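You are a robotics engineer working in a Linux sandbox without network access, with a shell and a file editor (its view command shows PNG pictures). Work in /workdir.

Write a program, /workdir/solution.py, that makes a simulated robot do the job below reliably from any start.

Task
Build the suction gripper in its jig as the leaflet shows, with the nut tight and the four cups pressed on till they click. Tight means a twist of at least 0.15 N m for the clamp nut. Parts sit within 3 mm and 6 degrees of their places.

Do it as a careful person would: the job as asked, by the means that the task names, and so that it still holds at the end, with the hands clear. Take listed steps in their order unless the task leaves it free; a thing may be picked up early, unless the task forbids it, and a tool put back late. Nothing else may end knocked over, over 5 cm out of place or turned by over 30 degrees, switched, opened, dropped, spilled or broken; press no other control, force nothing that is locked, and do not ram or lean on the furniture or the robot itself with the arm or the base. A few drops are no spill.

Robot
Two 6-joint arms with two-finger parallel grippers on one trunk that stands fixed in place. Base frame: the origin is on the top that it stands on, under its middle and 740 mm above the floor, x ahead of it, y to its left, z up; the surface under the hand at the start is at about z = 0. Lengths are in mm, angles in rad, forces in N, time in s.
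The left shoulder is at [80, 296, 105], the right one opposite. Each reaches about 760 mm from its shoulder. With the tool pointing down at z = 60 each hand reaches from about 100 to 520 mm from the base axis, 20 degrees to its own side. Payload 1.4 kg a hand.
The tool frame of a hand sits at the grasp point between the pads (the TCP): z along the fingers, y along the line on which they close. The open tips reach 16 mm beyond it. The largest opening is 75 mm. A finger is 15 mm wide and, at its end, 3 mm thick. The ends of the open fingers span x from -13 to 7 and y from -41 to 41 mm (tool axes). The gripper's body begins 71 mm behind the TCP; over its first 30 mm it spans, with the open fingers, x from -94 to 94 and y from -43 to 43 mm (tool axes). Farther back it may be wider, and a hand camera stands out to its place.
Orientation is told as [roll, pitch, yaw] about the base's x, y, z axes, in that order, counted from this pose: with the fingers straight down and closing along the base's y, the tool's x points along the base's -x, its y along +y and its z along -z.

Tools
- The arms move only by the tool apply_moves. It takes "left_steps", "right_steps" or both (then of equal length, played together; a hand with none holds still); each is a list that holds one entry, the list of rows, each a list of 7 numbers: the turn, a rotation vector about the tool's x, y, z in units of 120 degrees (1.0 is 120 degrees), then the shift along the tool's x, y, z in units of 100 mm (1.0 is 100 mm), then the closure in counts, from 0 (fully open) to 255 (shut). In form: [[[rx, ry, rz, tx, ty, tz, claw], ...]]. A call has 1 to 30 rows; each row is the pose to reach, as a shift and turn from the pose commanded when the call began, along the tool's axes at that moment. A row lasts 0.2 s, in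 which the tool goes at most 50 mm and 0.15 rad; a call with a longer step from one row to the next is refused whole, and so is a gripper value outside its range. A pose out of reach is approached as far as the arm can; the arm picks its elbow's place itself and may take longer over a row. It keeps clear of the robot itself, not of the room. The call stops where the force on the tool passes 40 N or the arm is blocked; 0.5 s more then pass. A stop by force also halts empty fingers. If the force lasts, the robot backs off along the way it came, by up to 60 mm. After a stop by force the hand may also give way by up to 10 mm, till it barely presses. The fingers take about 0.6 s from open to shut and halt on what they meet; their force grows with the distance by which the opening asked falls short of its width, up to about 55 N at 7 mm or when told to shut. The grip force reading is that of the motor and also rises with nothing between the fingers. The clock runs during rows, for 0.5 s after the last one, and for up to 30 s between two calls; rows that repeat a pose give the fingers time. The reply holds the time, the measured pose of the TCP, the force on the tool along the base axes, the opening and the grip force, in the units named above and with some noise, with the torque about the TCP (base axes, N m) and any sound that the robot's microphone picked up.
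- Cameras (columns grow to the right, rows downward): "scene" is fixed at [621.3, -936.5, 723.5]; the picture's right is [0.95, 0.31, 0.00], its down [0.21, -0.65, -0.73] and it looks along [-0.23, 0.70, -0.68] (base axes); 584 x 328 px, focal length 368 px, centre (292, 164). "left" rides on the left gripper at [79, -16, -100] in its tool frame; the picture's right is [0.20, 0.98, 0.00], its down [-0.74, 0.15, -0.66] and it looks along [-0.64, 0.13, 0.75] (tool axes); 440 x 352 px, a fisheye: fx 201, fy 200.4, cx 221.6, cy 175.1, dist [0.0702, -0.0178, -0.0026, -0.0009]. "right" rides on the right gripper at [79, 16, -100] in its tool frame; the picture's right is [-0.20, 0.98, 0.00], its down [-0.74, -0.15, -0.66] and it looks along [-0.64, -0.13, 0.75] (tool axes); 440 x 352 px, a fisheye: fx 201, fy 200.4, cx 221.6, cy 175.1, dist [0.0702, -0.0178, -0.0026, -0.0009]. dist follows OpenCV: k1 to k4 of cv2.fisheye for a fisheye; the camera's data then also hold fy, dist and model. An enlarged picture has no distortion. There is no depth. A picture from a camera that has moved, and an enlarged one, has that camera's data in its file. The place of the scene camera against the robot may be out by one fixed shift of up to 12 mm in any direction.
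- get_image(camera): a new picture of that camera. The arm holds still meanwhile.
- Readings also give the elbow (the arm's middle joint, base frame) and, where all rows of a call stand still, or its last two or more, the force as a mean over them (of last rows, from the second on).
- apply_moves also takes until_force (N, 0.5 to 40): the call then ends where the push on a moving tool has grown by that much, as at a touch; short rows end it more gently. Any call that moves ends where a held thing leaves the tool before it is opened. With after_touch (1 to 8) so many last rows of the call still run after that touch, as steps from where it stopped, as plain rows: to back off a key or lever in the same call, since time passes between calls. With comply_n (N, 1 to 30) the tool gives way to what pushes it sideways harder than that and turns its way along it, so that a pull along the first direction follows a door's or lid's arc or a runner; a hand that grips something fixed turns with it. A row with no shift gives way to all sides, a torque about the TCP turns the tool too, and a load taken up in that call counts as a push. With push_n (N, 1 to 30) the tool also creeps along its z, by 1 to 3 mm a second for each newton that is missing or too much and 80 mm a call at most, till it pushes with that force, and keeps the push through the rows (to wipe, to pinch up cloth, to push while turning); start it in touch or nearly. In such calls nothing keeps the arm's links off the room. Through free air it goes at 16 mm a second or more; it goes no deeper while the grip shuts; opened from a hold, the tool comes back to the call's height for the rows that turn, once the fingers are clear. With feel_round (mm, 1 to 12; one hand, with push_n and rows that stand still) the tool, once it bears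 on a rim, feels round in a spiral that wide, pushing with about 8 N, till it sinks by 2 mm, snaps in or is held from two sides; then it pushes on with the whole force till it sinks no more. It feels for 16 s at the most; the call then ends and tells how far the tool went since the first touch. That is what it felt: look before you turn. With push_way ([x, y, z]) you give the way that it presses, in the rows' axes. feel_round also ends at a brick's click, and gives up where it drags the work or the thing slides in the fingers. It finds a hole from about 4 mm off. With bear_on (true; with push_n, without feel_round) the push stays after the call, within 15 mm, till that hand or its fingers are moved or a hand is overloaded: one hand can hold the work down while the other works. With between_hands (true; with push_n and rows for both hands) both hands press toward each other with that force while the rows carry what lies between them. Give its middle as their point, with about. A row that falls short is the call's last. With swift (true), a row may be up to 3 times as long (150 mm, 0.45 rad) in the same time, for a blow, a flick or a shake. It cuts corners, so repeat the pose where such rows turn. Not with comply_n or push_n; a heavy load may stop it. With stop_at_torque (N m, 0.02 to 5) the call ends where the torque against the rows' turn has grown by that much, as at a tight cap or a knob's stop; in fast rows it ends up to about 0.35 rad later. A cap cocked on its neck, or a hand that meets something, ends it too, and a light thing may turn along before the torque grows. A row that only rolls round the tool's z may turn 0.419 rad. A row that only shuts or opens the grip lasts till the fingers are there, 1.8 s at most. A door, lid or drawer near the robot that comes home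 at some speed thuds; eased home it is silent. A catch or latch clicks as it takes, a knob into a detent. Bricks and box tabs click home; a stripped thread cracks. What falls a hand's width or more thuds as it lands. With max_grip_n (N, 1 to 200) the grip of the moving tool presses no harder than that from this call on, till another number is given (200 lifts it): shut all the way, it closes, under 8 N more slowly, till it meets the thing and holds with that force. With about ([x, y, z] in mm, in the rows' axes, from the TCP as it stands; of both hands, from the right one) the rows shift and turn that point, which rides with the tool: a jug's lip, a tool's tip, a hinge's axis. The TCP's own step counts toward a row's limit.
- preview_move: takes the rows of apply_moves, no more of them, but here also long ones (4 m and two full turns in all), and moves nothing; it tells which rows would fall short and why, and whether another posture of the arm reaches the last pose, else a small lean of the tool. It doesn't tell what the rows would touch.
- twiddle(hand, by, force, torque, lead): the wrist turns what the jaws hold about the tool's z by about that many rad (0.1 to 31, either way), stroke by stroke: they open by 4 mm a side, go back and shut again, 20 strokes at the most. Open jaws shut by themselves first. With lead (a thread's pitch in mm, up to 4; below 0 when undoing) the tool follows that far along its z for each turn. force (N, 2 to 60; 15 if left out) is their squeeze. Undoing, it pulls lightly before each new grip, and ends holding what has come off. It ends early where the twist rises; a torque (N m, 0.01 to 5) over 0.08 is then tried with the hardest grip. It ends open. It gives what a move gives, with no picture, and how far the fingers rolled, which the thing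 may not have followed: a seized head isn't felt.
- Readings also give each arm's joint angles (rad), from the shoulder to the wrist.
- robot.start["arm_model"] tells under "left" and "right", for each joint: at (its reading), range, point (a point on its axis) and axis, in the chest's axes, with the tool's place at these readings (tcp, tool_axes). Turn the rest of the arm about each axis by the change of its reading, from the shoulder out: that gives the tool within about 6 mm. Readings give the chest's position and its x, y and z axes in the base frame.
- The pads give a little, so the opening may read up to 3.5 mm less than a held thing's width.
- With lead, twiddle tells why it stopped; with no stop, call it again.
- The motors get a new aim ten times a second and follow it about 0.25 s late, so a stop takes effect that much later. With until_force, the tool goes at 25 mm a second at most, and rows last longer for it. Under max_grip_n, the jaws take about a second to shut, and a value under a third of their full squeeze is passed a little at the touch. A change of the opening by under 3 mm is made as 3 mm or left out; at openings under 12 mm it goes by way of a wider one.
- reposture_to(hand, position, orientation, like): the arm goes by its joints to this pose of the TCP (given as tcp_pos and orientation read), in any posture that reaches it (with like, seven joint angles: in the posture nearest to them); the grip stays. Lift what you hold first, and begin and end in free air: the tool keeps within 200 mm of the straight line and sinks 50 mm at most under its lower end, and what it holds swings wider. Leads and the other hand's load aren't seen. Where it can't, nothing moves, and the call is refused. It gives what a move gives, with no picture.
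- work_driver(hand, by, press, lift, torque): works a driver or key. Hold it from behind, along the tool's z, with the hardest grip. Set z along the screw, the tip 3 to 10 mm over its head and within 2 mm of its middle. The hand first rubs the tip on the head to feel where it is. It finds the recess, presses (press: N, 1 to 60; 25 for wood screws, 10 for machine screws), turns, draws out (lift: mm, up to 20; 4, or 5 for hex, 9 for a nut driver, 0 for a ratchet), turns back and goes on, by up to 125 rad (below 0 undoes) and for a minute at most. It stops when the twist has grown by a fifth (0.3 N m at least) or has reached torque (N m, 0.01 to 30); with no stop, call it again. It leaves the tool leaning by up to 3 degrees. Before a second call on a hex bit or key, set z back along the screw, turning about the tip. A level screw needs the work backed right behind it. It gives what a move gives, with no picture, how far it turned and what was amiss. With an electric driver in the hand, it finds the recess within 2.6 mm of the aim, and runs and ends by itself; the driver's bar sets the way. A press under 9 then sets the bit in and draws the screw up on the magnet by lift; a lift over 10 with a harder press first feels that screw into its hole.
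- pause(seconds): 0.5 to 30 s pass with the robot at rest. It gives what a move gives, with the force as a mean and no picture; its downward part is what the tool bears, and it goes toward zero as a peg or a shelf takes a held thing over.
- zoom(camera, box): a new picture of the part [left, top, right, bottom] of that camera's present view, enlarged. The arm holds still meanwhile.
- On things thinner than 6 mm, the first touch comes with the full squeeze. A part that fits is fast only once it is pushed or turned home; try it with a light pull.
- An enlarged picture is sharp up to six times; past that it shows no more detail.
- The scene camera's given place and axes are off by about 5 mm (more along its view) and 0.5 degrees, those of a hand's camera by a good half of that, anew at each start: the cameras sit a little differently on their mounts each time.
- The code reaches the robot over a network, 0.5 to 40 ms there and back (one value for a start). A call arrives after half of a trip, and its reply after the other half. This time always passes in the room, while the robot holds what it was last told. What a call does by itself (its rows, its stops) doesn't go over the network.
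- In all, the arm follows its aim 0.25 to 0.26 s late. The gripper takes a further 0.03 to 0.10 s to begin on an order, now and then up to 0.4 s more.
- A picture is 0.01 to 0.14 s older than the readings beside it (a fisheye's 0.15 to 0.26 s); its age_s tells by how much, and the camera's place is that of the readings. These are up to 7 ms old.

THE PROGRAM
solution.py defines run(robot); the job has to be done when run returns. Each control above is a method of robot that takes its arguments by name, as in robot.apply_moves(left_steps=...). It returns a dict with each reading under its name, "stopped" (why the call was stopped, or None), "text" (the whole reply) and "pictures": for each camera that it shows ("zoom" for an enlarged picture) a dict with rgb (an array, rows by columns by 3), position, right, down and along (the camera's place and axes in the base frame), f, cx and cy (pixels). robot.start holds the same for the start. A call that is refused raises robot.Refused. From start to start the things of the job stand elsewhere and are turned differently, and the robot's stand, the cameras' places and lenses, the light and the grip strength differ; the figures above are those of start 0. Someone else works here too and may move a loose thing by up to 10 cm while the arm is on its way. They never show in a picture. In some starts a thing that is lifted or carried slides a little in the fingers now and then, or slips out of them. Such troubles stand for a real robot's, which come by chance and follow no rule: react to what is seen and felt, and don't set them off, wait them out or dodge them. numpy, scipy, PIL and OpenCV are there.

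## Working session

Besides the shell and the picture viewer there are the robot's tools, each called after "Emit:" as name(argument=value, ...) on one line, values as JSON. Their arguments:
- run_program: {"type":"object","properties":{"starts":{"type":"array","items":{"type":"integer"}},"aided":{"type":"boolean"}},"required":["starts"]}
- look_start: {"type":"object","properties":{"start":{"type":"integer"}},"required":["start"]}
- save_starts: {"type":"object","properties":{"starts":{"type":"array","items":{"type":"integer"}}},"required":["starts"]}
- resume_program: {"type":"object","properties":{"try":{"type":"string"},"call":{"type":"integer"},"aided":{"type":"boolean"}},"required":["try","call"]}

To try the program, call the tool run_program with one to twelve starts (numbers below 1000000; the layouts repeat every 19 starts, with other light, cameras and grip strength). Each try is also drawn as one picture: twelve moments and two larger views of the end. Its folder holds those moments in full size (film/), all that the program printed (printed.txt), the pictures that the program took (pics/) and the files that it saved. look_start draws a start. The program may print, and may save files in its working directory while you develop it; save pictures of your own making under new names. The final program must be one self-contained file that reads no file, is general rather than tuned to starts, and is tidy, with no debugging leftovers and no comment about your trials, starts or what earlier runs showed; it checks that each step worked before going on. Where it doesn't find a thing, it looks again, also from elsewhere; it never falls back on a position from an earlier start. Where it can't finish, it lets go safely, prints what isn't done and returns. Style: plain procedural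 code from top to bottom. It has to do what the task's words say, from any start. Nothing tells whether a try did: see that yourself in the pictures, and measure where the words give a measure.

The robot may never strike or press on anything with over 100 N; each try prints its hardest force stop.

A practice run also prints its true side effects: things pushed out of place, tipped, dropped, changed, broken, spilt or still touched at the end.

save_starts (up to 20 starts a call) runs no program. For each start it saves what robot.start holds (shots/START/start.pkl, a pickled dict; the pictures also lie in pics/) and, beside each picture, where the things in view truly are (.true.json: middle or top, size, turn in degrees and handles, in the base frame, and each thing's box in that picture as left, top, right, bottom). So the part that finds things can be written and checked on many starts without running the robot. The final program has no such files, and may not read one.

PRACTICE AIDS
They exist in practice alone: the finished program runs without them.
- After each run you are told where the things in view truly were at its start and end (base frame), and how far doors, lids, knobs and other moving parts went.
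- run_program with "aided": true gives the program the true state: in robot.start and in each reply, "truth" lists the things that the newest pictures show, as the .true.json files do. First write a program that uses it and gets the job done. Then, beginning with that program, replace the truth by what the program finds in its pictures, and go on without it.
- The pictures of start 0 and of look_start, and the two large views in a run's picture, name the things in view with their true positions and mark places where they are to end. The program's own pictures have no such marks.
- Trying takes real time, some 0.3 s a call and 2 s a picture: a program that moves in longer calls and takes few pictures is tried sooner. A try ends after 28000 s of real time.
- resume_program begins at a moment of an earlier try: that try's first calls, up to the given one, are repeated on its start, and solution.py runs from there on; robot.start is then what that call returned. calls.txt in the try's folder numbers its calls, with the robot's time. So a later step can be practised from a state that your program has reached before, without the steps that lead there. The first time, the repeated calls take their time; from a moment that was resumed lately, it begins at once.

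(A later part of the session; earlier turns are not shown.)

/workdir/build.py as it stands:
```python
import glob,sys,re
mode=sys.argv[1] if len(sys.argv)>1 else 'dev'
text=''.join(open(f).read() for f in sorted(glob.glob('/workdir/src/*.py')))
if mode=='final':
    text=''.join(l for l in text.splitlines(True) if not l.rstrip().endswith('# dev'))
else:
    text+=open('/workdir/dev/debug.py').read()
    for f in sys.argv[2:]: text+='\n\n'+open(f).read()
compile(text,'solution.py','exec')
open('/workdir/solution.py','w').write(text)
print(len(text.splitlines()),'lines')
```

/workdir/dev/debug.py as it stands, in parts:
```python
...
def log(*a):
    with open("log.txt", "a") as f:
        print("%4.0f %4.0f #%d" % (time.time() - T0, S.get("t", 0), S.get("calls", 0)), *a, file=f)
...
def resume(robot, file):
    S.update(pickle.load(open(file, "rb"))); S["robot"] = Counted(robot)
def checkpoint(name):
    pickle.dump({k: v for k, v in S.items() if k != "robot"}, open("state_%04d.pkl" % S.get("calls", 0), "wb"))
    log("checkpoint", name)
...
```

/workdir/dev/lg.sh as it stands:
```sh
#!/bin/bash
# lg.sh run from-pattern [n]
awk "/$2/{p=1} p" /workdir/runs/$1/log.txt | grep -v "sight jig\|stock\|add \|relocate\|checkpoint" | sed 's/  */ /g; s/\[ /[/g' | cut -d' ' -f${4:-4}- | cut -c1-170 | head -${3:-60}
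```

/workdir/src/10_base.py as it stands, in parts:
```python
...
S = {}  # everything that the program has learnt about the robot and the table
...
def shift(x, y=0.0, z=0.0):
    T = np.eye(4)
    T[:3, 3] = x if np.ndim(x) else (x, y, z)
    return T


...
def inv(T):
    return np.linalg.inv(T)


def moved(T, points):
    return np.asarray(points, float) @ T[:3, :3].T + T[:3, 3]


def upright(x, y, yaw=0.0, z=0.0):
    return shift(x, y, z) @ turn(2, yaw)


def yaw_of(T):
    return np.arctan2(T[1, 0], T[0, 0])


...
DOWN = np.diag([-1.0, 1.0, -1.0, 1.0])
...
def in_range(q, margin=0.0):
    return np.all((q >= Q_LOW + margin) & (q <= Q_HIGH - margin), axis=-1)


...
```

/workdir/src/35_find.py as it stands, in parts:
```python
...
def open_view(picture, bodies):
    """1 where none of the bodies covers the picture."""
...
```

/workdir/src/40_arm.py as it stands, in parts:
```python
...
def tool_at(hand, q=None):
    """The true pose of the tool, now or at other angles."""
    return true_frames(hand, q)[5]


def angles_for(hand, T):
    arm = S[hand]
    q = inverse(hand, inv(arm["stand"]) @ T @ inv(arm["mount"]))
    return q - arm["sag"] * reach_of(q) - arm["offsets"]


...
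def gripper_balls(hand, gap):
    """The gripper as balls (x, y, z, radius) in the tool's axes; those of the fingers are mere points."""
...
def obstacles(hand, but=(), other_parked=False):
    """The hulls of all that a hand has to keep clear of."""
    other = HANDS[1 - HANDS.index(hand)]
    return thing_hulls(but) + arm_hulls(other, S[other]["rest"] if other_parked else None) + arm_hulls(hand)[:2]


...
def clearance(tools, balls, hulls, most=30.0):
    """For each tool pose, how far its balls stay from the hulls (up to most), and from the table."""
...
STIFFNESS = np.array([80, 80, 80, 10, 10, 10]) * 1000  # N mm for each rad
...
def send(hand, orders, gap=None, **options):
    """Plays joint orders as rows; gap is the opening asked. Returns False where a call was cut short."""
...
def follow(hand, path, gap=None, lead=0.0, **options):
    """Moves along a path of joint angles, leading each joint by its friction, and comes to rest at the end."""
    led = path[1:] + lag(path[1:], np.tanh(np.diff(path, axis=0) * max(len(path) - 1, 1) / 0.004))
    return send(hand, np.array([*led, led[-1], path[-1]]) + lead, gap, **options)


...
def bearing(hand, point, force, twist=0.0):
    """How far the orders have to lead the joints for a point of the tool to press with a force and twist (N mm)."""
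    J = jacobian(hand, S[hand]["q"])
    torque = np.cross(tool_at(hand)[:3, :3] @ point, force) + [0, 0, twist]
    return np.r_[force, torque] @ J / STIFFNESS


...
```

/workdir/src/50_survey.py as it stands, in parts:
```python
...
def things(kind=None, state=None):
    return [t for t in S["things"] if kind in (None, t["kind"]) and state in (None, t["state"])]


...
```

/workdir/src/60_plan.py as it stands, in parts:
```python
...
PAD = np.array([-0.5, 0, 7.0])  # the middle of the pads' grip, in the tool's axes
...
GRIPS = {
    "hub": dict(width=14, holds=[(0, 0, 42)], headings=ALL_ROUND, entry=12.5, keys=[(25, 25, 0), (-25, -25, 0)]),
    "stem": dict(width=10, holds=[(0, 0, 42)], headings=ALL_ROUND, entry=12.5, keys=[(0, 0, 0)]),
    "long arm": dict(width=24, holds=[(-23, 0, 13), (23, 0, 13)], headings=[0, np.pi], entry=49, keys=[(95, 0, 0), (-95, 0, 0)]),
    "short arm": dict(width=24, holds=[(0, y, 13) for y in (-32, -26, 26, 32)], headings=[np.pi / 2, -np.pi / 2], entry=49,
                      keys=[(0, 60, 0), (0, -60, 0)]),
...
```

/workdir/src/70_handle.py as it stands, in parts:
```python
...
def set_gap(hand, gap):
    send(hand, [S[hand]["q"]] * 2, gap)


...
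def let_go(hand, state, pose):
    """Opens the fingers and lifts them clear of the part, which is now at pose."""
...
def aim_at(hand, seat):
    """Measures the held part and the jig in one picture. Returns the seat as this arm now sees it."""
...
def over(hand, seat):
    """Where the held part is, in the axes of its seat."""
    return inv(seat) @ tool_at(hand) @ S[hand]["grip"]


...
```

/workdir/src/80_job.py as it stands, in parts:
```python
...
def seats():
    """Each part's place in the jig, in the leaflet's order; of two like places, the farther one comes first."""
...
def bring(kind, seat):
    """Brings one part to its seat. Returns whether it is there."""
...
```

```bash
cd /workdir; head -3 runs/028_start7/calls.txt; tail -8 runs/028_start7/calls.txt; sed 's/  */ /g' runs/029_start7/log.txt | cut -c1-220 | tail -32
```

```text
1 0.9 s reposture_to
2 1.7 s reposture_to
3 6.3 s apply_moves
321 629.3 s apply_moves
322 629.3 s zoom
323 694.5 s twiddle
324 694.5 s zoom
325 741.7 s twiddle
326 741.8 s zoom
327 794.1 s twiddle
328 794.1 s zoom
 21 54 #323 RESYNC None [-1549.76 -716.96 157.37 280.23 140.37 785.63]
 28 67 #327 stroke 0 True 0.0 2.95 [ -26.2 -385.25 125.28] [-3.72 -2.36 18.14] [ 0.7 -0.7 -0.1] [0.04 0. 0.1 ] 14
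 33 76 #331 truth [[501.0, -444.0, 9.0]] [53.0] 7.467082067696449
 40 89 #334 stroke 1 True 0.8 3.72 [-0.63 0.61 20.75] [-2.3 -1.95 17.01] [ 1.4 -1.3 0. ] [0.03 0. 0.06] 12
 52 110 #340 stroke 2 True 0.2 3.72 [-0.19 0.36 19.96] [-1.93 -1.04 15.41] [ 1.4 -1. -0.1] [ 0.06 -0.01 0.08] 10
 63 132 #346 stroke 3 True 0.6 3.71 [-0.86 -0.52 20.16] [-1.78 -1.71 14.65] [ 1. -1.4 -1.3] [0.01 0. 0.08] 12
 69 141 #350 truth [[501.0, -444.0, 9.0]] [53.0] 5.217082067696449
 76 153 #353 stroke 4 True 0.0 3.72 [-0.22 1. 19.14] [-2.43 -1.52 14.41] [0.5 0.5 0. ] [-0.05 0.01 0.09] 14
 87 174 #359 stroke 5 True 0.0 3.72 [-0.32 1.07 18.18] [-2.12 -1.93 12.91] [-0.2 -0.3 0.7] [-0.03 0. 0.06] 12
 98 196 #365 stroke 6 True 0.0 3.72 [ 0.7 0.23 17.46] [-2.88 -1.55 12.42] [ 0.4 -0.8 0. ] [0.02 0. 0.06] 12
 104 204 #369 truth [[501.0, -444.0, 9.0]] [53.0] 2.967082067696449
 110 218 #372 stroke 7 True 0.7 3.72 [-0.13 0.92 16.04] [-2.88 -0.56 12.1 ] [ 2.7 -0.3 1.6] [0.03 0.02 0.12] 10
 120 239 #378 stroke 8 True 0.0 3.72 [-1.09 -0.17 15.96] [-1.47 -0.14 11.22] [3. 0. 1.4] [-0.03 0.04 0.05] 10
 131 260 #384 stroke 9 True 1.0 3.72 [ 0.37 0.46 15.24] [-1.31 -0.41 10.12] [ 1.9 -0.3 1. ] [-0.04 0. 0.03] 11
 136 269 #388 truth [[501.0, -444.0, 9.0]] [53.0] 0.7170820676964489
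 143 282 #391 stroke 10 True 0.0 3.72 [-0.62 0.04 14.23] [-2.38 -1.34 10.21] [1.3 0.6 0.6] [0. 0.01 0.05] 11
 153 303 #397 stroke 11 True 0.0 3.72 [ 0.1 -0.21 13.24] [-1.94 -1.32 9.62] [ 1.6 -1.3 0.8] [-0.01 0. 0.1 ] 9
 163 324 #403 stroke 12 True 0.0 3.72 [-0.01 -0.05 12.24] [-2.13 -1.96 7.23] [ 1. -1.3 -0.4] [0.02 0.01 0.06] 8
 169 333 #407 truth [[501.0, -444.0, 9.0]] [53.0] -1.5329179323035511
 174 346 #410 stroke 13 True 0.0 3.72 [-0.08 0.29 11.55] [-2.47 -1.56 7.24] [ 1. -0.9 -0.3] [0. 0.03 0.07] 10
 185 367 #416 stroke 14 True 0.0 3.72 [ 0.55 0.94 11.23] [-2.81 -1.96 6.81] [ 0.8 -0.8 0.6] [0.03 0.01 0.09] 10
 195 388 #422 stroke 15 True 0.7 3.72 [ 0.73 0.72 10.92] [-2.04 -1.71 5.51] [ 0.9 0.2 -1.1] [-0.06 -0.02 0.05] 13
 201 397 #426 truth [[501.0, -444.0, 9.0]] [53.0] -3.782917932303551
 206 409 #429 stroke 16 True 0.0 3.72 [-0.86 0.75 9.33] [-1.52 -0.92 4.64] [ 1.8 -0.3 0.3] [0.01 0.02 0.07] 12
 217 430 #435 stroke 17 True 0.7 3.72 [0.08 0.18 8.45] [-1.96 -0.23 4.6 ] [ 3.1 -0.1 0.7] [-0.06 -0.01 0.09] 7
```

Emit:
resume_program(try="028_start7", call=322, aided=true)

```text
start 7: the program ran to its end; ended at 860 s after 70 calls; force stops 0; side effects: none; picture: runs/030_start7/film.png
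truly, at the start (base frame, mm): square hub middle [265.0, 3.0, 35.0], turned -138.0 degrees; long arm middle [347.0, 30.0, 8.0], turned -44.0 degrees; short arm middle [583.0, -200.0, 11.0], turned -114.0 degrees; vacuum ejector middle [470.0, -363.0, 11.0], turned -35.0 degrees; cup stem middle [183.0, -180.0, 36.0], turned -143.0 degrees; coil spring middle [199.0, 152.0, 12.0], turned -23.0 degrees; cup stem middle [351.0, 83.0, 36.0], turned -66.0 degrees; cup stem middle [213.0, 73.0, 36.0], turned 90.0 degrees; coil spring middle [72.0, 132.0, 12.0], turned 66.0 degrees; cup stem middle [83.0, 20.0, 36.0], turned 157.0 degrees; clamp nut middle [501.0, -444.0, 9.0], turned 53.0 degrees; suction cup middle [415.0, -405.0, 16.0], turned 143.0 degrees; suction cup middle [610.0, -370.0, 16.0], turned 116.0 degrees; suction cup middle [461.0, -89.0, 16.0], turned -165.0 degrees; suction cup middle [553.0, -286.0, 16.0], turned -46.0 degrees; assembly jig middle [364.0, -202.0, 12.0], turned -45.0 degrees
truly, at the end (base frame, mm): square hub middle [364.0, -202.0, 45.0], turned -136.0 degrees; long arm middle [364.0, -202.0, 40.0], turned 135.0 degrees; short arm middle [364.0, -202.0, 43.0], turned -45.0 degrees; vacuum ejector middle [367.0, -205.0, 59.0], turned -45.0 degrees; cup stem middle [431.0, -269.0, 46.0], turned -160.0 degrees; coil spring middle [199.0, 152.0, 12.0], turned -23.0 degrees; cup stem middle [322.0, -244.0, 46.0], turned -101.0 degrees; cup stem middle [297.0, -134.0, 46.0], turned 57.0 degrees; coil spring middle [72.0, 132.0, 12.0], turned 66.0 degrees; cup stem middle [407.0, -159.0, 46.0], turned -173.0 degrees; clamp nut middle [364.0, -202.0, 79.0], turned -168.0 degrees; suction cup middle [415.0, -405.0, 16.0], turned 143.0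 degrees; suction cup middle [610.0, -370.0, 16.0], turned 116.0 degrees; suction cup middle [461.0, -89.0, 16.0], turned -165.0 degrees; suction cup middle [553.0, -286.0, 16.0], turned -46.0 degrees; assembly jig middle [364.0, -202.0, 12.0], turned -45.0 degrees
```

```bash
cd /workdir; sed 's/  */ /g' runs/030_start7/log.txt | cut -c1-220 | tail -32
```

```text
 38 633 #323 HEARD stopped in row 14 (right hand): the held thing left the tool; the commanded pose is now the measured one
 51 643 #326 stroke 0 True 0.0 3.6 [-14.38 11.43 21.36] [ 9.49 13.92 21.54] [3.4 0. 0.4] [ 0.01 -0.09 0.09] -17
 59 652 #330 truth [[364.0, -201.0, 87.0]] [96.0] 7.467082067696449
 81 665 #333 stroke 1 True 28.9 3.72 [ 3.8 -0.03 22.64] [-1.86 2.9 21.66] [2.2 1. 1. ] [-0.13 -0.05 0.11] -7
 109 688 #339 stroke 2 True 27.5 3.72 [ 3.59 0.07 22. ] [-0.51 1.52 21.07] [0.2 0.4 1.4] [-0.12 -0.02 0.15] -6
 131 709 #345 stroke 3 True 27.6 3.71 [ 3.31 0.16 20.92] [-0.15 1.71 20.17] [2.6 0.8 2.3] [-0.13 -0.05 0.07] -5
 137 718 #349 truth [[364.0, -202.0, 84.0]] [150.0] 5.217082067696449
 156 731 #352 stroke 4 True 27.6 3.71 [ 3.32 0.06 20.33] [-0.46 1.4 19.59] [0.5 1.1 1.8] [-0.09 -0.01 0.11] -5
 181 753 #358 stroke 5 True 27.7 3.71 [ 3.95 0.01 19.96] [-0.39 1.36 18.89] [-0.3 0.4 0.1] [-0.06 -0.08 0.13] -6
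 207 775 #364 stroke 6 True 27.5 3.71 [ 4.46 -0.18 19.11] [-0.14 2.04 18.08] [1.5 1.7 2.5] [-0.13 0. 0.09] -5
 212 784 #368 truth [[364.0, -202.0, 82.0]] [-165.0] 2.967082067696449
 233 797 #371 stroke 7 True 27.7 3.71 [ 3.49 0.35 18.06] [-0.09 1.2 17. ] [0.1 0.5 0.4] [-0.11 -0.06 0.13] -4
 260 819 #377 stroke 8 True 27.5 3.72 [ 3.7 -0.25 17.53] [ 0.14 1.56 16.89] [3.2 1.7 3.5] [-0.2 0.14 0.11] -6
 287 841 #383 stroke 9 True 27.5 3.71 [ 3.58 0.16 17.02] [-0.21 1.92 16.1 ] [3.9 1.1 2.1] [-0.15 -0.03 0.07] -6
 293 850 #387 truth [[364.0, -202.0, 80.0]] [-120.0] 0.7170820676964489
 304 856 #389 HEARD stopped in row 9 (right hand): the torque grew by the amount asked; the commanded pose is now the measured one
 304 856 #389 stroke 10 False 27.5 0.86 [ 3.67 -0.14 15.5 ] [ 2.07 -1.57 15.09] [1.2 0.6 1.1] [-0.01 -0.06 -0.11] 0
 305 857 #390 checkpoint stopped
 307 860 #392 truth [[364.0, -202.0, 79.0]] [-168.0] -0.03291793230355111
```

```bash
cd /workdir; cat > src/75_fasten.py <<'EOF'


# ---------------------------------------------------------- the nut, the cups

PITCH = 1.25


def circle(hand, seat, height, drop=0.0):
    """Joint angles that take the upright tool clockwise round the nut, as far as the wrist allows."""
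    way = seat[:2, 3] - S[hand]["base"][:2]
    turns, hold = np.linspace(-2, 2, 33), GRIPS["nut"]["holds"][0][2]
    tools = np.array([upright(*seat[:2, 3], np.arctan2(way[1], way[0]) - a, seat[2, 3] + hold + height - drop * a / 4)
                      @ DOWN @ shift(-PAD + [1.5, 0, 0]) for a in turns])
    path = angles_for(hand, tools)
    room, _ = clearance(tools, gripper_balls(hand, 45), obstacles(hand, things(state="built") + [S["jig"]]))
    return path[in_range(path, 0.05) & (room > 5)]


def twist_home(hand):
    """Twists the nut well beyond what is asked. Returns the twist that it bore while standing still (N m)."""
    arm = S[hand]
    send(hand, [arm["q"]] * 2, 0, max_grip_n=200)
    for _ in range(6):
        q = arm["q"]
        order = q + bearing(hand, PAD, [0, 0, 0], -550)
        send(hand, [*np.linspace(q, order, 4), *[order] * 4])
        log("   twist", (arm["q"] - q) * 1000, (order - arm["q"]) * STIFFNESS / 1000, arm["torque"], arm["gap"])  # dev
        if arm["q"][5] - q[5] < 0.02:
            break
    borne = abs(arm["torque"][2])
    send(hand, [arm["q"]] * 2)
    return borne


def tighten(hand, seat):
    """Screws the held nut down, stroke by stroke. Returns whether it is tight."""
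    arm = S[hand]
    height = over(hand, seat)[2, 3] + 0.5
    for _ in range(18):
        send(hand, [arm["aim"]] * 2, 0, max_grip_n=18)
        path, heading, before = circle(hand, seat, height, PITCH * 4 / (2 * np.pi)), yaw_of(tool_at(hand)), len(S["heard"])
        follow(hand, np.vstack([arm["q"], path[path[:, 5] > arm["q"][5] + 0.05]]), lead=bearing(hand, PAD, [0, 0, -2]), stop_at_torque=0.2)
        height = max(height - PITCH * ((heading - yaw_of(tool_at(hand)) + 0.3) % (2 * np.pi) - 0.3) / (2 * np.pi), 0)
        log("   stroke", round(height, 1), arm["gap"], moved(inv(seat) @ tool_at(hand), PAD), arm["torque"])  # dev
        if "torque grew" in S["heard"][before:] and arm["q"][5] < 1.7 and twist_home(hand) > 0.25:
            return True
        set_gap(hand, 42)
        path = circle(hand, seat, height)[::-1]
        follow(hand, np.vstack([arm["q"], path[path[:, 5] < arm["q"][5]]]))
    return False
EOF
cat > dev/t_b.py <<'EOF'
def run(robot):
    resume(robot, "/workdir/runs/030_start7/state_0390.pkl")
    S["overview"] = open_view(S["scene"], [])
    hand = "right"; arm = S[hand]; seat = seats()[8][1]
    log(twist_home(hand))
    arm["load"] = things("nut")[0]
    let_go(hand, "built", seat)
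    try:
        for kind, seat in seats()[9:]:
            checkpoint("before " + kind)
            log(kind, bring(kind, seat))
    except Stop: pass
    aim_at(hand, seat)
EOF
python3 build.py dev dev/t_b.py
```

```text
1811 lines
```

Emit:
resume_program(try="030_start7", call=390)

```text
start 7: the program crashed; ended at 1628 s after 487 calls; force stops 0; side effects: none; picture: runs/031_start7/film.png
truly, at the start (base frame, mm): square hub middle [265.0, 3.0, 35.0], turned -138.0 degrees; long arm middle [347.0, 30.0, 8.0], turned -44.0 degrees; short arm middle [583.0, -200.0, 11.0], turned -114.0 degrees; vacuum ejector middle [470.0, -363.0, 11.0], turned -35.0 degrees; cup stem middle [183.0, -180.0, 36.0], turned -143.0 degrees; coil spring middle [199.0, 152.0, 12.0], turned -23.0 degrees; cup stem middle [351.0, 83.0, 36.0], turned -66.0 degrees; cup stem middle [213.0, 73.0, 36.0], turned 90.0 degrees; coil spring middle [72.0, 132.0, 12.0], turned 66.0 degrees; cup stem middle [83.0, 20.0, 36.0], turned 157.0 degrees; clamp nut middle [501.0, -444.0, 9.0], turned 53.0 degrees; suction cup middle [415.0, -405.0, 16.0], turned 143.0 degrees; suction cup middle [610.0, -370.0, 16.0], turned 116.0 degrees; suction cup middle [461.0, -89.0, 16.0], turned -165.0 degrees; suction cup middle [553.0, -286.0, 16.0], turned -46.0 degrees; assembly jig middle [364.0, -202.0, 12.0], turned -45.0 degrees
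truly, at the end (base frame, mm): square hub middle [364.0, -202.0, 45.0], turned -136.0 degrees; long arm middle [365.0, -202.0, 40.0], turned 135.0 degrees; short arm middle [365.0, -202.0, 43.0], turned -45.0 degrees; vacuum ejector middle [368.0, -205.0, 59.0], turned -45.0 degrees; cup stem middle [431.0, -269.0, 46.0], turned -158.0 degrees; coil spring middle [199.0, 152.0, 12.0], turned -23.0 degrees; coil spring middle [72.0, 132.0, 12.0], turned 66.0 degrees; coil spring middle [431.0, -269.0, 60.0], turned 155.0 degrees; clamp nut middle [364.0, -202.0, 79.0], turned -168.0 degrees; suction cup middle [415.0, -425.0, 16.0], turned 148.0 degrees; suction cup middle [610.0, -370.0, 16.0], turned 116.0 degrees; suction cup middle [461.0, -89.0, 16.0], turned -165.0 degrees; suction cup middle [553.0, -286.0, 16.0], turned -46.0 degrees; assembly jig middle [364.0, -202.0, 12.0], turned -45.0 degrees; tennis ball middle [725.0, -413.0, 37.0], turned 153.0 degrees; green dish middle [725.0, -413.0, 12.0], turned -27.0 degrees
Traceback (most recent call last):
  File "solution.py", line 1811, in run
    aim_at(hand, seat)
    ~~~~~~^^^^^^^^^^^^
  File "solution.py", line 1612, in aim_at
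    arm, kind, jig = S[hand], S[hand]["load"]["kind"], S["jig"]["pose"]
                              ~~~~~~~~~~~~~~~^^^^^^^^
TypeError: 'NoneType' object is not subscriptable
```

```bash
cd /workdir; dev/lg.sh 031_start7 "" 400 | grep -v "settle\|miss\| jig " | cut -c1-150
```

```text
#392 twist [-2.37 -0.86 0.71 0.3 0.04 6.69] [-0.36 0.07 -0.06 -0. 0. 0.48] [-0.08 -0.01 0.18] 27.1
#393 0.18
#395 plan spring [93.18 -107.06] right cost 2.1 tilt 0 to None
#404 closed 14.6 [-0.51 -1.05 1.13 4.89 6.16 5.18] [-0.95 0.01 1.21 0.03 6.29 10.33]
#408 in hand 1.02 [-1.42 -1.12 -0.62 19.08 6.38 -1229.51] 874
#414 in hand 1.17 [-2.48 -0.47 -0.51 57.23 -84.18 -1347.96] 935
#417 in hand 1.06 [-1.78 -0.78 0.2 -78.58 49.91 -1522.99] 982
#423 in hand 1.18 [-1.83 -0.5 -1.32 44.08 -97.47 -1472.08] 911
#423 hover [0.38 -0.41 38.78 -105.06 161.97 1.44] [-3.8 -0.8 -2.4]
#424 sunk [0.9 -0.44 29.2 -90.62 139.81 5.29] [-3.4 -0.8 -0.4]
#425 wiggled [0.38 -0.21 28.38 -86.93 135.43 21.13] [-7.3 -0.9 2.9]
#426 down [0.73 0.42 27.84 -17.98 30.52 18.86] [6.5 1. 18. ]
#427 wiggled [0.92 0.38 28.73 -15.64 26.14 35.03] [-5.6 -1. 4.4]
#428 wiggled [0.97 0.42 28.84 -10.06 21. 53.18] [-5. -0.2 4.5]
#429 wiggled [1.27 1.26 28.99 -0.2 15.09 73.36] [-3.1 0.8 4.6]
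#431 in hand 1.36 [0.24 -1.15 -3.5 58.39 -37.4 -1377.78] 732
#433 in hand 1.11 [-2.19 -1.36 1.41 -85.7 60.6 -1239.83] 936
#437 in hand 1.12 [-0.57 -0.74 -1.88 27.81 -36.81 -1130.92] 878
#442 in hand 1.14 [-0.88 -0.2 -2.5 51.34 -109.23 -1452.1 ] 913
#442 hover [-0.94 -3.37 40.39 -72.36 51.76 -2.19] [0.6 -0.6 0.6]
#443 sunk [-0.51 -3.53 25.1 -49.34 13.6 3.87] [-8.9 -0.2 -3.5]
#444 down [-1.78 -3.65 3.04 -15.9 6.9 14.76] [1.3 0. 1.7]
#445 wiggled [-2.42 -4.37 -1.85 -10.67 -2.9 28.37] [-7.3 -1. 0.9]
#447 spring True
#447 plan spring [141.56 67.36] right cost 2.0 tilt 12 to None
#450 plan spring [142.6 68.96] right cost 2.1 tilt 0 to None
#453 plan spring [141.36 66.63] left cost inf tilt 0 to [124.39 4.94]
#453 plan spring [75.44 125.15] right cost 2.7 tilt 24 to None
#454 HEARD right hand out of reach, approached as far as the arm can: row 4 (row 4: the arm would meet the other arm; short by 12.0 mm and 0.07 rad)
#454 RESYNC None [-107.42 -9.61 -216.32 392.72 80.39 262.28]
#455 plan spring [141.36 66.63] left cost inf tilt 0 to [232.27 80.75]
#455 plan spring [75.44 125.15] right cost 2.7 tilt 24 to None
#456 HEARD right hand out of reach, approached as far as the arm can: row 1 (row 1: the arm would meet the other arm; short by 33.0 mm and 0.122 rad)
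#456 RESYNC None [-106.89 -8.3 -216.96 391.88 82.08 261. ]
#457 plan spring [141.36 66.63] left cost inf tilt 0 to [305.89 77.1 ]
#457 plan spring [75.44 125.15] right cost 2.7 tilt 24 to None
#458 HEARD right hand out of reach, approached as far as the arm can: row 1 (row 1: the arm would meet the other arm; short by 32.0 mm and 0.122 rad)
#458 RESYNC None [-107.16 -8.22 -216.7 391.64 81.96 260.57]
#459 plan spring [141.36 66.63] left cost inf tilt 0 to [386.37 9.6 ]
#459 plan spring [75.44 125.15] right cost 2.7 tilt 24 to None
#460 HEARD right hand out of reach, approached as far as the arm can: row 1 (row 1: the arm would meet the other arm; short by 32.0 mm and 0.122 rad)
#460 RESYNC None [-106.96 -8.85 -215.77 391.27 81.99 260.75]
#461 plan spring [141.36 66.63] left cost inf tilt 0 to [172.67 -16.86]
#461 plan spring [75.44 125.15] right cost 2.7 tilt 24 to None
#462 HEARD right hand out of reach, approached as far as the arm can: row 1 (row 1: the arm would meet the other arm; short by 34.0 mm and 0.122 rad)
#462 RESYNC None [-106.96 -8.81 -215.45 391.01 81.99 260.75]
#463 plan spring [141.36 66.63] left cost inf tilt 0 to [194.7 -27.47]
#463 plan spring [75.44 125.15] right cost 2.7 tilt 24 to None
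#464 HEARD right hand out of reach, approached as far as the arm can: row 1 (row 1: the arm would meet the other arm; short by 34.0 mm and 0.122 rad)
#464 RESYNC None [-106.72 -8.86 -215.4 391.01 82.03 260.96]
#465 plan spring [141.36 66.63] left cost inf tilt 0 to [138.95 91.92]
#465 plan spring [75.44 125.15] right cost 2.7 tilt 24 to None
#466 HEARD right hand out of reach, approached as far as the arm can: row 1 (row 1: the arm would meet the other arm; short by 32.0 mm and 0.122 rad)
#466 RESYNC None [-107.11 -9.96 -213.97 391.08 81.97 260.6 ]
#467 plan spring [141.36 66.63] left cost inf tilt 0 to [141.33 -44.41]
#467 plan spring [75.44 125.15] right cost 2.7 tilt 24 to None
#468 HEARD right hand out of reach, approached as far as the arm can: row 1 (row 1: the arm would meet the other arm; short by 32.0 mm and 0.122 rad)
#468 RESYNC None [-107.1 -9.03 -214.85 392.52 82.07 260.6 ]
#469 spring False
#469 plan spring [141.36 66.63] left cost inf tilt 0 to [273.62 45.85]
#469 plan spring [75.44 125.15] right cost 2.7 tilt 24 to None
#470 HEARD right hand out of reach, approached as far as the arm can: row 1 (row 1: the arm would meet the other arm; short by 32.0 mm and 0.122 rad)
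#470 RESYNC None [-106.86 -9.34 -213.97 391.88 82.1 260.82]
#471 plan spring [141.36 66.63] left cost inf tilt 0 to [232.68 -16.79]
#471 plan spring [75.44 125.15] right cost 2.7 tilt 24 to None
#472 HEARD right hand out of reach, approached as far as the arm can: row 1 (row 1: the arm would meet the other arm; short by 32.0 mm and 0.122 rad)
#472 RESYNC None [-106.83 -9.84 -213.3 391.67 82.19 260.82]
#473 plan spring [141.36 66.63] left cost inf tilt 0 to [242.35 37. ]
#473 plan spring [75.44 125.15] right cost 2.7 tilt 24 to None
#474 HEARD right hand out of reach, approached as far as the arm can: row 1 (row 1: the arm would meet the other arm; short by 33.0 mm and 0.122 rad)
#474 RESYNC None [-106.63 -10.1 -212.23 391.17 82.23 260.99]
#475 plan spring [141.36 66.63] left cost inf tilt 0 to [176.19 88.92]
#475 plan spring [75.44 125.15] right cost 2.7 tilt 24 to None
#476 HEARD right hand out of reach, approached as far as the arm can: row 1 (row 1: the arm would meet the other arm; short by 32.0 mm and 0.122 rad)
#476 RESYNC None [-106.32 -10.1 -212.23 391.24 81.89 259.5 ]
#477 plan spring [141.36 66.63] left cost inf tilt 0 to [209.63 -37.36]
#477 plan spring [75.44 125.15] right cost 2.7 tilt 24 to None
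#478 HEARD right hand out of reach, approached as far as the arm can: row 1 (row 1: the arm would meet the other arm; short by 33.0 mm and 0.122 rad)
#478 RESYNC None [-106.08 -10.15 -212.17 391.23 81.92 259.72]
#479 plan spring [141.36 66.63] left cost inf tilt 0 to [172.88 85.03]
#479 plan spring [75.44 125.15] right cost 2.7 tilt 24 to None
#480 HEARD right hand out of reach, approached as far as the arm can: row 1 (row 1: the arm would meet the other arm; short by 33.0 mm and 0.122 rad)
#480 RESYNC None [-105.84 -10.19 -212.11 391.22 81.96 259.93]
#481 plan spring [141.36 66.63] left cost inf tilt 0 to [233.58 -28.88]
#481 plan spring [75.44 125.15] right cost 2.7 tilt 24 to None
#482 HEARD right hand out of reach, approached as far as the arm can: row 1 (row 1: the arm would meet the other arm; short by 33.0 mm and 0.122 rad)
#482 RESYNC None [-105.25 -9.34 -212.48 390.64 82.05 260.46]
#483 plan spring [141.36 66.63] left cost inf tilt 0 to [163.89 58.75]
#483 plan spring [75.44 125.15] right cost 2.7 tilt 24 to None
#484 HEARD right hand out of reach, approached as far as the arm can: row 1 (row 1: the arm would meet the other arm; short by 33.0 mm and 0.122 rad)
#484 RESYNC None [-106.28 -9.21 -212.66 390.6 82.28 261.31]
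#485 plan spring [141.36 66.63] left cost inf tilt 0 to [219.06 71.39]
#485 plan spring [75.44 125.15] right cost 2.7 tilt 24 to None
#486 HEARD right hand out of reach, approached as far as the arm can: row 1 (row 1: the arm would meet the other arm; short by 33.0 mm and 0.122 rad)
#486 RESYNC None [-105.97 -8.96 -212.64 390.62 81.94 259.81]
#487 plan spring [141.36 66.63] left cost inf tilt 0 to [188.63 -36.08]
#487 plan spring [75.44 125.15] right cost 2.7 tilt 24 to None
#488 HEARD right hand out of reach, approached as far as the arm can: row 1 (row 1: the arm would meet the other arm; short by 32.0 mm and 0.122 rad)
#488 RESYNC None [-105.97 -8.96 -212.64 390.62 81.94 259.81]
#489 spring False
#489 plan spring [141.36 66.63] left cost inf tilt 0 to [341.19 31.52]
#489 plan spring [75.44 125.15] right cost 2.7 tilt 24 to None
#490 HEARD right hand out of reach, approached as far as the arm can: row 1 (row 1: the arm would meet the other arm; short by 33.0 mm and 0.122 rad)
#490 RESYNC None [-105.97 -8.96 -212.64 390.62 81.94 259.81]
#491 plan spring [141.36 66.63] left cost inf tilt 0 to [130.45 -1.89]
#491 plan spring [75.44 125.15] right cost 2.7 tilt 24 to None
#492 HEARD right hand out of reach, approached as far as the arm can: row 1 (row 1: the arm would meet the other arm; short by 33.0 mm and 0.122 rad)
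#492 RESYNC None [-105.97 -8.96 -212.64 390.62 81.94 259.81]
#493 plan spring [141.36 66.63] left cost inf tilt 0 to [241.21 34.09]
#493 plan spring [75.44 125.15] right cost 2.7 tilt 24 to None
#494 HEARD right hand out of reach, approached as far as the arm can: row 1 (row 1: the arm would meet the other arm; short by 33.0 mm and 0.122 rad)
#494 RESYNC None [-105.73 -9.01 -212.58 390.62 81.98 260.02]
#495 plan spring [141.36 66.63] left cost inf tilt 0 to [126.27 -30.79]
#495 plan spring [75.44 125.15] right cost 2.7 tilt 24 to None
#496 HEARD right hand out of reach, approached as far as the arm can: row 1 (row 1: the arm would meet the other arm; short by 34.0 mm and 0.122 rad)
#496 RESYNC None [-106.22 -9.13 -212.39 390.41 81.91 259.6 ]
#497 plan spring [141.36 66.63] left cost inf tilt 0 to [295.36 73.78]
#497 plan spring [75.44 125.15] right cost 2.7 tilt 24 to None
#498 HEARD right hand out of reach, approached as far as the arm can: row 1 (row 1: the arm would meet the other arm; short by 33.0 mm and 0.122 rad)
#498 RESYNC None [-105.73 -9.01 -212.58 390.62 81.98 260.02]
#499 plan spring [141.36 66.63] left cost inf tilt 0 to [214.95 57.61]
#499 plan spring [75.44 125.15] right cost 2.7 tilt 24 to None
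#500 HEARD right hand out of reach, approached as far as the arm can: row 1 (row 1: the arm would meet the other arm; short by 35.0 mm and 0.122 rad)
#500 RESYNC None [-105.97 -9.18 -212.33 390.4 81.94 259.81]
#501 plan spring [141.36 66.63] left cost inf tilt 0 to [348.46 46.54]
#501 plan spring [75.44 125.15] right cost 2.7 tilt 24 to None
#502 HEARD right hand out of reach, approached as far as the arm can: row 1 (row 1: the arm would meet the other arm; short by 32.0 mm and 0.122 rad)
#502 RESYNC None [-105.45 -7.84 -213.78 392.03 82.11 260.27]
#503 plan spring [141.36 66.63] left cost inf tilt 0 to [216.6 69.31]
#503 plan spring [75.44 125.15] right cost 2.7 tilt 24 to None
#504 HEARD right hand out of reach, approached as far as the arm can: row 1 (row 1: the arm would meet the other arm; short by 34.0 mm and 0.122 rad)
#504 RESYNC None [-105.93 -8. -213.91 392.08 82.04 259.85]
#505 plan spring [141.36 66.63] left cost inf tilt 0 to [137.99 -36. ]
#505 plan spring [75.44 125.15] right cost 2.7 tilt 24 to None
#506 HEARD right hand out of reach, approached as far as the arm can: row 1 (row 1: the arm would meet the other arm; short by 34.0 mm and 0.122 rad)
#506 RESYNC None [-105.69 -8.04 -213.85 392.07 82.08 260.07]
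#507 plan spring [141.36 66.63] left cost inf tilt 0 to [246.48 33.76]
#507 plan spring [75.44 125.15] right cost 2.7 tilt 24 to None
#508 HEARD right hand out of reach, approached as far as the arm can: row 1 (row 1: the arm would meet the other arm; short by 35.0 mm and 0.122 rad)
#508 RESYNC None [-105.69 -8.04 -213.85 392.07 82.08 260.07]
#509 spring False
#509 plan cup [413.73 -414.64] right cost 0.2 tilt 12 to None
#512 measure cup 0.98 [-0.24 0.12 0.31] z 1.87
#517 closed 24.1 [-1.18 0.56 -0.6 3.42 -3.09 -5.48] [-1.16 -0.01 -0.38 -1.15 -3.29 -5.47]
#517 NOT HELD 24.1
#519 plan cup [414.1 -415.88] right cost 0.2 tilt 12 to None
#522 measure cup 0.95 [0.01 -0.01 -0.01] z 1.08
#526 closed 24.2 [-0.55 -0.74 0.44 1.13 8.78 1.29] [-0.4 0. 0.7 0.3 8.95 1.36]
#526 NOT HELD 24.2
#528 plan cup [414.17 -416.44] right cost 0.2 tilt 12 to None
#531 measure cup 0.99 [0. -0. 0.01] z 0.99
#536 closed 24.4 [2.15 -0.03 1.76 -0.79 7.53 1.32] [2.06 -0. 2.08 -0.12 7.54 -0.57]
#536 NOT HELD 24.4
#538 plan cup [414.35 -416.06] right cost 0.2 tilt 12 to None
#541 measure cup 0.92 [-0.11 0.05 0.14] z 1.12
#545 closed 23.8 [-0.12 0.07 -0.56 0.73 -3.32 1.41] [-0.1 -0. -0.36 -0.06 -3.42 -0.31]
#545 NOT HELD 23.8
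#547 plan cup [414.5 -416.08] right cost 0.2 tilt 12 to None
#550 measure cup 0.97 [-0.13 0.06 0.17] z 0.95
#554 closed 24.0 [-0.55 -0.18 -0.62 -1.37 -1.47 -0.6 ] [-0.45 -0. -0.45 -0.2 -1.29 -0.93]
#554 NOT HELD 24.0
#556 plan cup [414.25 -415.93] right cost 0.2 tilt 12 to None
#559 measure cup 0.93 [-0.07 0.04 0.11] z 1.11
#563 closed 24.1 [1.38 -0.67 1.27 0.59 2.2 1.23] [3.05 0. 3.95 0.33 9.96 1.53]
#563 NOT HELD 24.1
#565 plan cup [414.74 -415.85] right cost 0.2 tilt 12 to None
#568 measure cup 0.92 [-0. -0. -0.] z 0.53
#572 closed 23.9 [-0.24 -0.69 -1.05 0.95 -0.09 -0.59] [-0.15 -0. -0.75 -0.08 0.04 -0.39]
#572 NOT HELD 23.9
#574 plan cup [416.68 -413.89] right cost 0.2 tilt 12 to None
#577 measure cup 0.95 [-0.14 0.07 0.18] z 0.81
#582 closed 24.6 [2. 0.32 1.45 -1.37 8.57 3.16] [2.22 0. 1.72 0.34 10.13 1.56]
#582 NOT HELD 24.6
#584 plan cup [417.04 -414.08] right cost 0.2 tilt 12 to None
#587 measure cup 0.95 [-0.06 0.03 0.09] z 0.59
#591 closed 24.2 [1.1 0.16 0.82 1.16 1.11 1.31] [1.39 -0. 1.47 -0.07 3.11 -0.34]
#591 NOT HELD 24.2
#593 plan cup [416.74 -415.22] right cost 0.2 tilt 12 to None
#596 measure cup 0.95 [-0. -0. 0.01] z 0.46
#600 closed 24.0 [0.59 -0.39 -0.4 3.47 1.62 -0.74] [0.66 -0. -0.12 -0.01 1.8 -0.03]
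#600 NOT HELD 24.0
#602 cup False
#602 plan cup [416.58 -415.69] right cost 0.2 tilt 12 to None
#605 measure cup 0.97 [-0.16 0.08 0.21] z 0.61
#609 closed 24.2 [-0.22 0.95 0.17 -1.92 -1.72 1.38] [-0.14 0. 0.46 0.05 -1.78 0.24]
#609 NOT HELD 24.2
#611 plan cup [416.48 -415.52] right cost 0.2 tilt 12 to None
#614 measure cup 1.0 [-0.02 0.02 0.05] z 0.59
#618 closed 24.5 [0.18 -0.53 0.66 -0.09 1.35 -0.71] [0.24 -0. 0.96 -0.29 1.41 -1.37]
#618 NOT HELD 24.5
#620 plan cup [416.5 -416.98] right cost 0.2 tilt 12 to None
#623 measure cup 0.92 [-0.06 0.03 0.09] z 0.55
#627 closed 24.2 [-1.29 -0.3 -0.94 -1.38 -2.11 3.25] [-1.17 0.01 -0.23 0.61 -0.45 2.87]
#627 NOT HELD 24.2
#629 plan cup [416.1 -417.42] right cost 0.2 tilt 12 to None
#632 measure cup 0.96 [-0.05 0.04 0.09] z 0.5
#636 closed 24.2 [0.34 -0.33 0.35 2.06 0.77 -1.68] [0.42 -0.01 0.53 -0.57 0.86 -2.69]
#636 NOT HELD 24.2
#638 plan cup [416.16 -418.22] right cost 0.2 tilt 12 to None
#641 measure cup 0.95 [-0.01 0.01 0.02] z 0.4
#645 closed 24.5 [-0.11 -0.02 0.41 -1.33 1.04 1.16] [0.01 -0. 0.89 -0.16 2.11 -0.74]
#645 NOT HELD 24.5
#647 plan cup [416.07 -418.91] right cost 0.2 tilt 12 to None
#650 measure cup 0.95 [0.01 -0.01 -0.01] z 0.07
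#654 closed 24.1 [-0.3 0.91 -0.15 1.6 -4. -3.51] [-0.09 -0.01 0.44 -1.05 -2.53 -4.98]
#654 NOT HELD 24.1
#656 plan cup [416.07 -419.34] right cost 0.2 tilt 12 to None
#659 measure cup 0.97 [-0.07 0.04 0.1 ] z 0.37
#663 closed 24.4 [0.9 0.03 0.77 -3.94 5.37 1.25] [0.99 -0. 1.27 -0.36 6.08 -1.66]
#663 NOT HELD 24.4
#665 plan cup [415.86 -420.14] right cost 0.2 tilt 12 to None
#668 measure cup 1.0 [-0.03 0.03 0.05] z 0.29
#672 closed 24.1 [-0.31 -0.18 -0.28 3.22 -4.32 -0.58] [-0.3 -0. 0.13 -0.11 -4.36 -0.52]
#672 NOT HELD 24.1
#674 plan cup [415.68 -421.07] right cost 0.2 tilt 12 to None
#677 measure cup 1.0 [-0.21 0.11 0.27] z 0.79
#681 closed 24.5 [0.37 -0.37 0.85 -1.08 4.96 -0.74] [0.43 -0. 1.24 -0.35 5.15 -1.61]
#681 NOT HELD 24.5
#683 plan cup [415.59 -421.16] right cost 0.2 tilt 12 to None
#686 measure cup 0.89 [-0.13 0.06 0.17] z 0.64
#690 closed 24.0 [0.65 0.21 -1.02 0.09 -3.94 -1.67] [0.65 -0. -0.81 -0.29 -3.99 -1.36]
#690 NOT HELD 24.0
#692 cup False
#692 plan cup [415.91 -421.39] right cost 0.2 tilt 12 to None
#695 measure cup 0.96 [-0.09 0.05 0.13] z 0.37
#700 closed 24.2 [-0.05 0.21 -0.24 -1.6 4.99 -2.76] [0.04 -0. 0.14 -0.36 5.09 -1.67]
#700 NOT HELD 24.2
#702 plan cup [415.83 -421.62] right cost 0.2 tilt 12 to None
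#705 measure cup 0.97 [-0.01 0.01 0.03] z 0.08
#709 closed 24.0 [-0.1 1.2 0.08 1.44 -1.41 3. ] [-0.03 0. 0.36 0.34 -1.24 1.61]
#709 NOT HELD 24.0
#711 plan cup [415.7 -422.45] right cost 0.2 tilt 12 to None
#714 measure cup 0.95 [-0.1 0.05 0.13] z 0.03
#718 closed 24.1 [-0.23 -0.04 0.44 -3.48 -1.91 -0.76] [-0.23 -0. 0.63 -0.38 -1.78 -1.78]
#718 NOT HELD 24.1
#720 plan cup [415.56 -423.72] right cost 0.2 tilt 12 to None
#723 measure cup 1.0 [-0.06 0.04 0.1 ] z 0.45
#727 closed 24.1 [0.08 -0.09 -0.35 0.76 -2.42 -0.65] [0.04 -0. 0.06 -0.1 -2.16 -0.46]
#727 NOT HELD 24.1
#729 plan cup [415.41 -424.15] right cost 0.2 tilt 12 to None
#732 measure cup 0.95 [-0.11 0.05 0.15] z 0.37
#736 closed 24.4 [0.14 -0.31 0.71 0.08 4.62 3.03] [0.32 0.01 1.19 0.61 6.47 2.82]
#736 NOT HELD 24.4
#738 plan cup [415.2 -424.2] right cost 0.2 tilt 12 to None
#741 measure cup 0.97 [-0.07 0.05 0.1 ] z -0.03
#745 closed 24.2 [-0.19 -0.07 0.44 -2.02 -1.09 -3.68] [-0.04 -0.01 0.72 -0.83 -0.89 -3.89]
#745 NOT HELD 24.2
#747 plan cup [415.71 -424.53] right cost 0.2 tilt 12 to None
#750 measure cup 1.0 [0.01 -0.01 -0. ] z 0.0
#754 closed 24.0 [0.28 -0.22 0. -0.21 3.84 3.09] [0.26 0.01 0.23 0.61 3.84 2.86]
#754 NOT HELD 24.0
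#756 plan cup [415.83 -424.24] right cost 0.2 tilt 12 to None
#759 measure cup 0.95 [-0.01 0.01 0.03] z 0.3
#765 closed 24.2 [0.29 0.21 -0.08 -0.54 -2.19 1.29] [0.29 -0. 0.32 -0.1 -2.17 -0.49]
#765 NOT HELD 24.2
#767 plan cup [415.52 -424.62] right cost 0.2 tilt 12 to None
#770 measure cup 0.94 [-0.03 0.02 0.06] z 0.41
#774 closed 24.1 [0.43 -0.49 -0.66 -0.43 0.84 1.25] [0.78 0. -0.11 0.29 2.62 1.35]
#774 NOT HELD 24.1
#776 plan cup [415.6 -424.94] right cost 0.2 tilt 12 to None
#779 measure cup 0.95 [-0.03 0.02 0.05] z 0.36
#784 closed 24.0 [-0.99 0.83 -1.12 1.28 -9.56 -2.42] [-0.91 -0. -0.83 -0.41 -9.27 -1.98]
#784 NOT HELD 24.0
#786 cup False
#786 plan cup [415.74 -425.48] right cost 0.2 tilt 12 to None
#789 measure cup 0.95 [-0.04 0.02 0.07] z 0.42
#793 closed 24.2 [0.75 0.64 -0.17 -0.36 6.49 -0.9 ] [0.87 -0. 0. -0.13 6.64 -0.58]
#793 NOT HELD 24.2
#795 plan cup [415.37 -426.57] right cost 0.2 tilt 12 to None
#798 measure cup 0.97 [-0.01 -0. 0.01] z 0.19
#802 closed 24.2 [0.03 0.77 1.02 1.63 -0.02 1.01] [0.23 -0. 1.3 -0.17 0.65 -0.8 ]
#802 NOT HELD 24.2
#804 plan cup [415.09 -428.04] right cost 0.2 tilt 12 to None
#807 measure cup 1.0 [0.01 -0.01 -0.01] z 0.13
#811 closed 24.2 [0.08 -0.21 0.14 1.64 -0.29 1.03] [0.42 -0. 0.68 -0.02 0.78 -0.09]
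#811 NOT HELD 24.2
#813 plan cup [414.83 -429.72] right cost 0.2 tilt 12 to None
#816 measure cup 1.0 [-0.16 0.09 0.22] z 0.44
#821 closed 24.2 [0.09 0.66 -0.17 3.27 -7.34 0.21] [0.09 0. 0.15 0.17 -7.26 0.82]
#821 NOT HELD 24.2
#823 plan cup [414.48 -429.75] right cost 0.2 tilt 12 to None
#826 measure cup 0.92 [0.01 0. 0. ] z 0.05
#830 closed 24.2 [-0.03 -0.33 0.42 -1.84 4.76 0.93] [0.06 -0. 0.69 -0.21 4.94 -0.98]
#830 NOT HELD 24.2
#832 plan cup [414.45 -431.37] right cost 0.2 tilt 12 to None
#835 measure cup 0.92 [-0.02 0.02 0.04] z 0.03
#839 closed 23.8 [-0.23 0.35 -0.96 -0.41 -0.17 -0.87] [-0.24 -0. -0.63 -0.14 0.51 -0.66]
#839 NOT HELD 23.8
#841 plan cup [414.45 -431.68] right cost 0.2 tilt 12 to None
#844 measure cup 1.0 [-0.01 0.02 0.04] z 0.23
#848 closed 24.2 [0.48 -0.19 0.14 1.88 -1.42 -0.68] [0.66 0. 0.39 0.02 -1.2 0.08]
#848 NOT HELD 24.2
#850 plan cup [414.43 -432.7 ] right cost 0.2 tilt 12 to None
#853 measure cup 0.97 [-0.07 0.04 0.1 ] z 0.31
#857 closed 24.6 [-0.37 -0.48 0.72 2.06 -0.26 1.06] [-0.15 0.01 1.08 0.61 -0.25 2.87]
#857 NOT HELD 24.6
#859 plan cup [414.07 -433.3 ] right cost 0.2 tilt 12 to None
#862 measure cup 0.95 [-0.08 0.04 0.11] z 0.36
#866 closed 24.2 [0.2 0.57 1.13 -0.37 2.66 2.85] [0.08 0. 1.86 0.16 2.87 0.73]
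#866 NOT HELD 24.2
#868 plan cup [413.98 -433.94] right cost 0.2 tilt 12 to None
#871 measure cup 0.92 [-0.03 0.03 0.05] z 0.21
#875 closed 23.9 [0.39 0.3 -0.92 0.11 0.7 -0.03] [0.56 -0. -0.25 -0.36 2.65 -1.7 ]
#875 NOT HELD 23.9
#877 cup False
```

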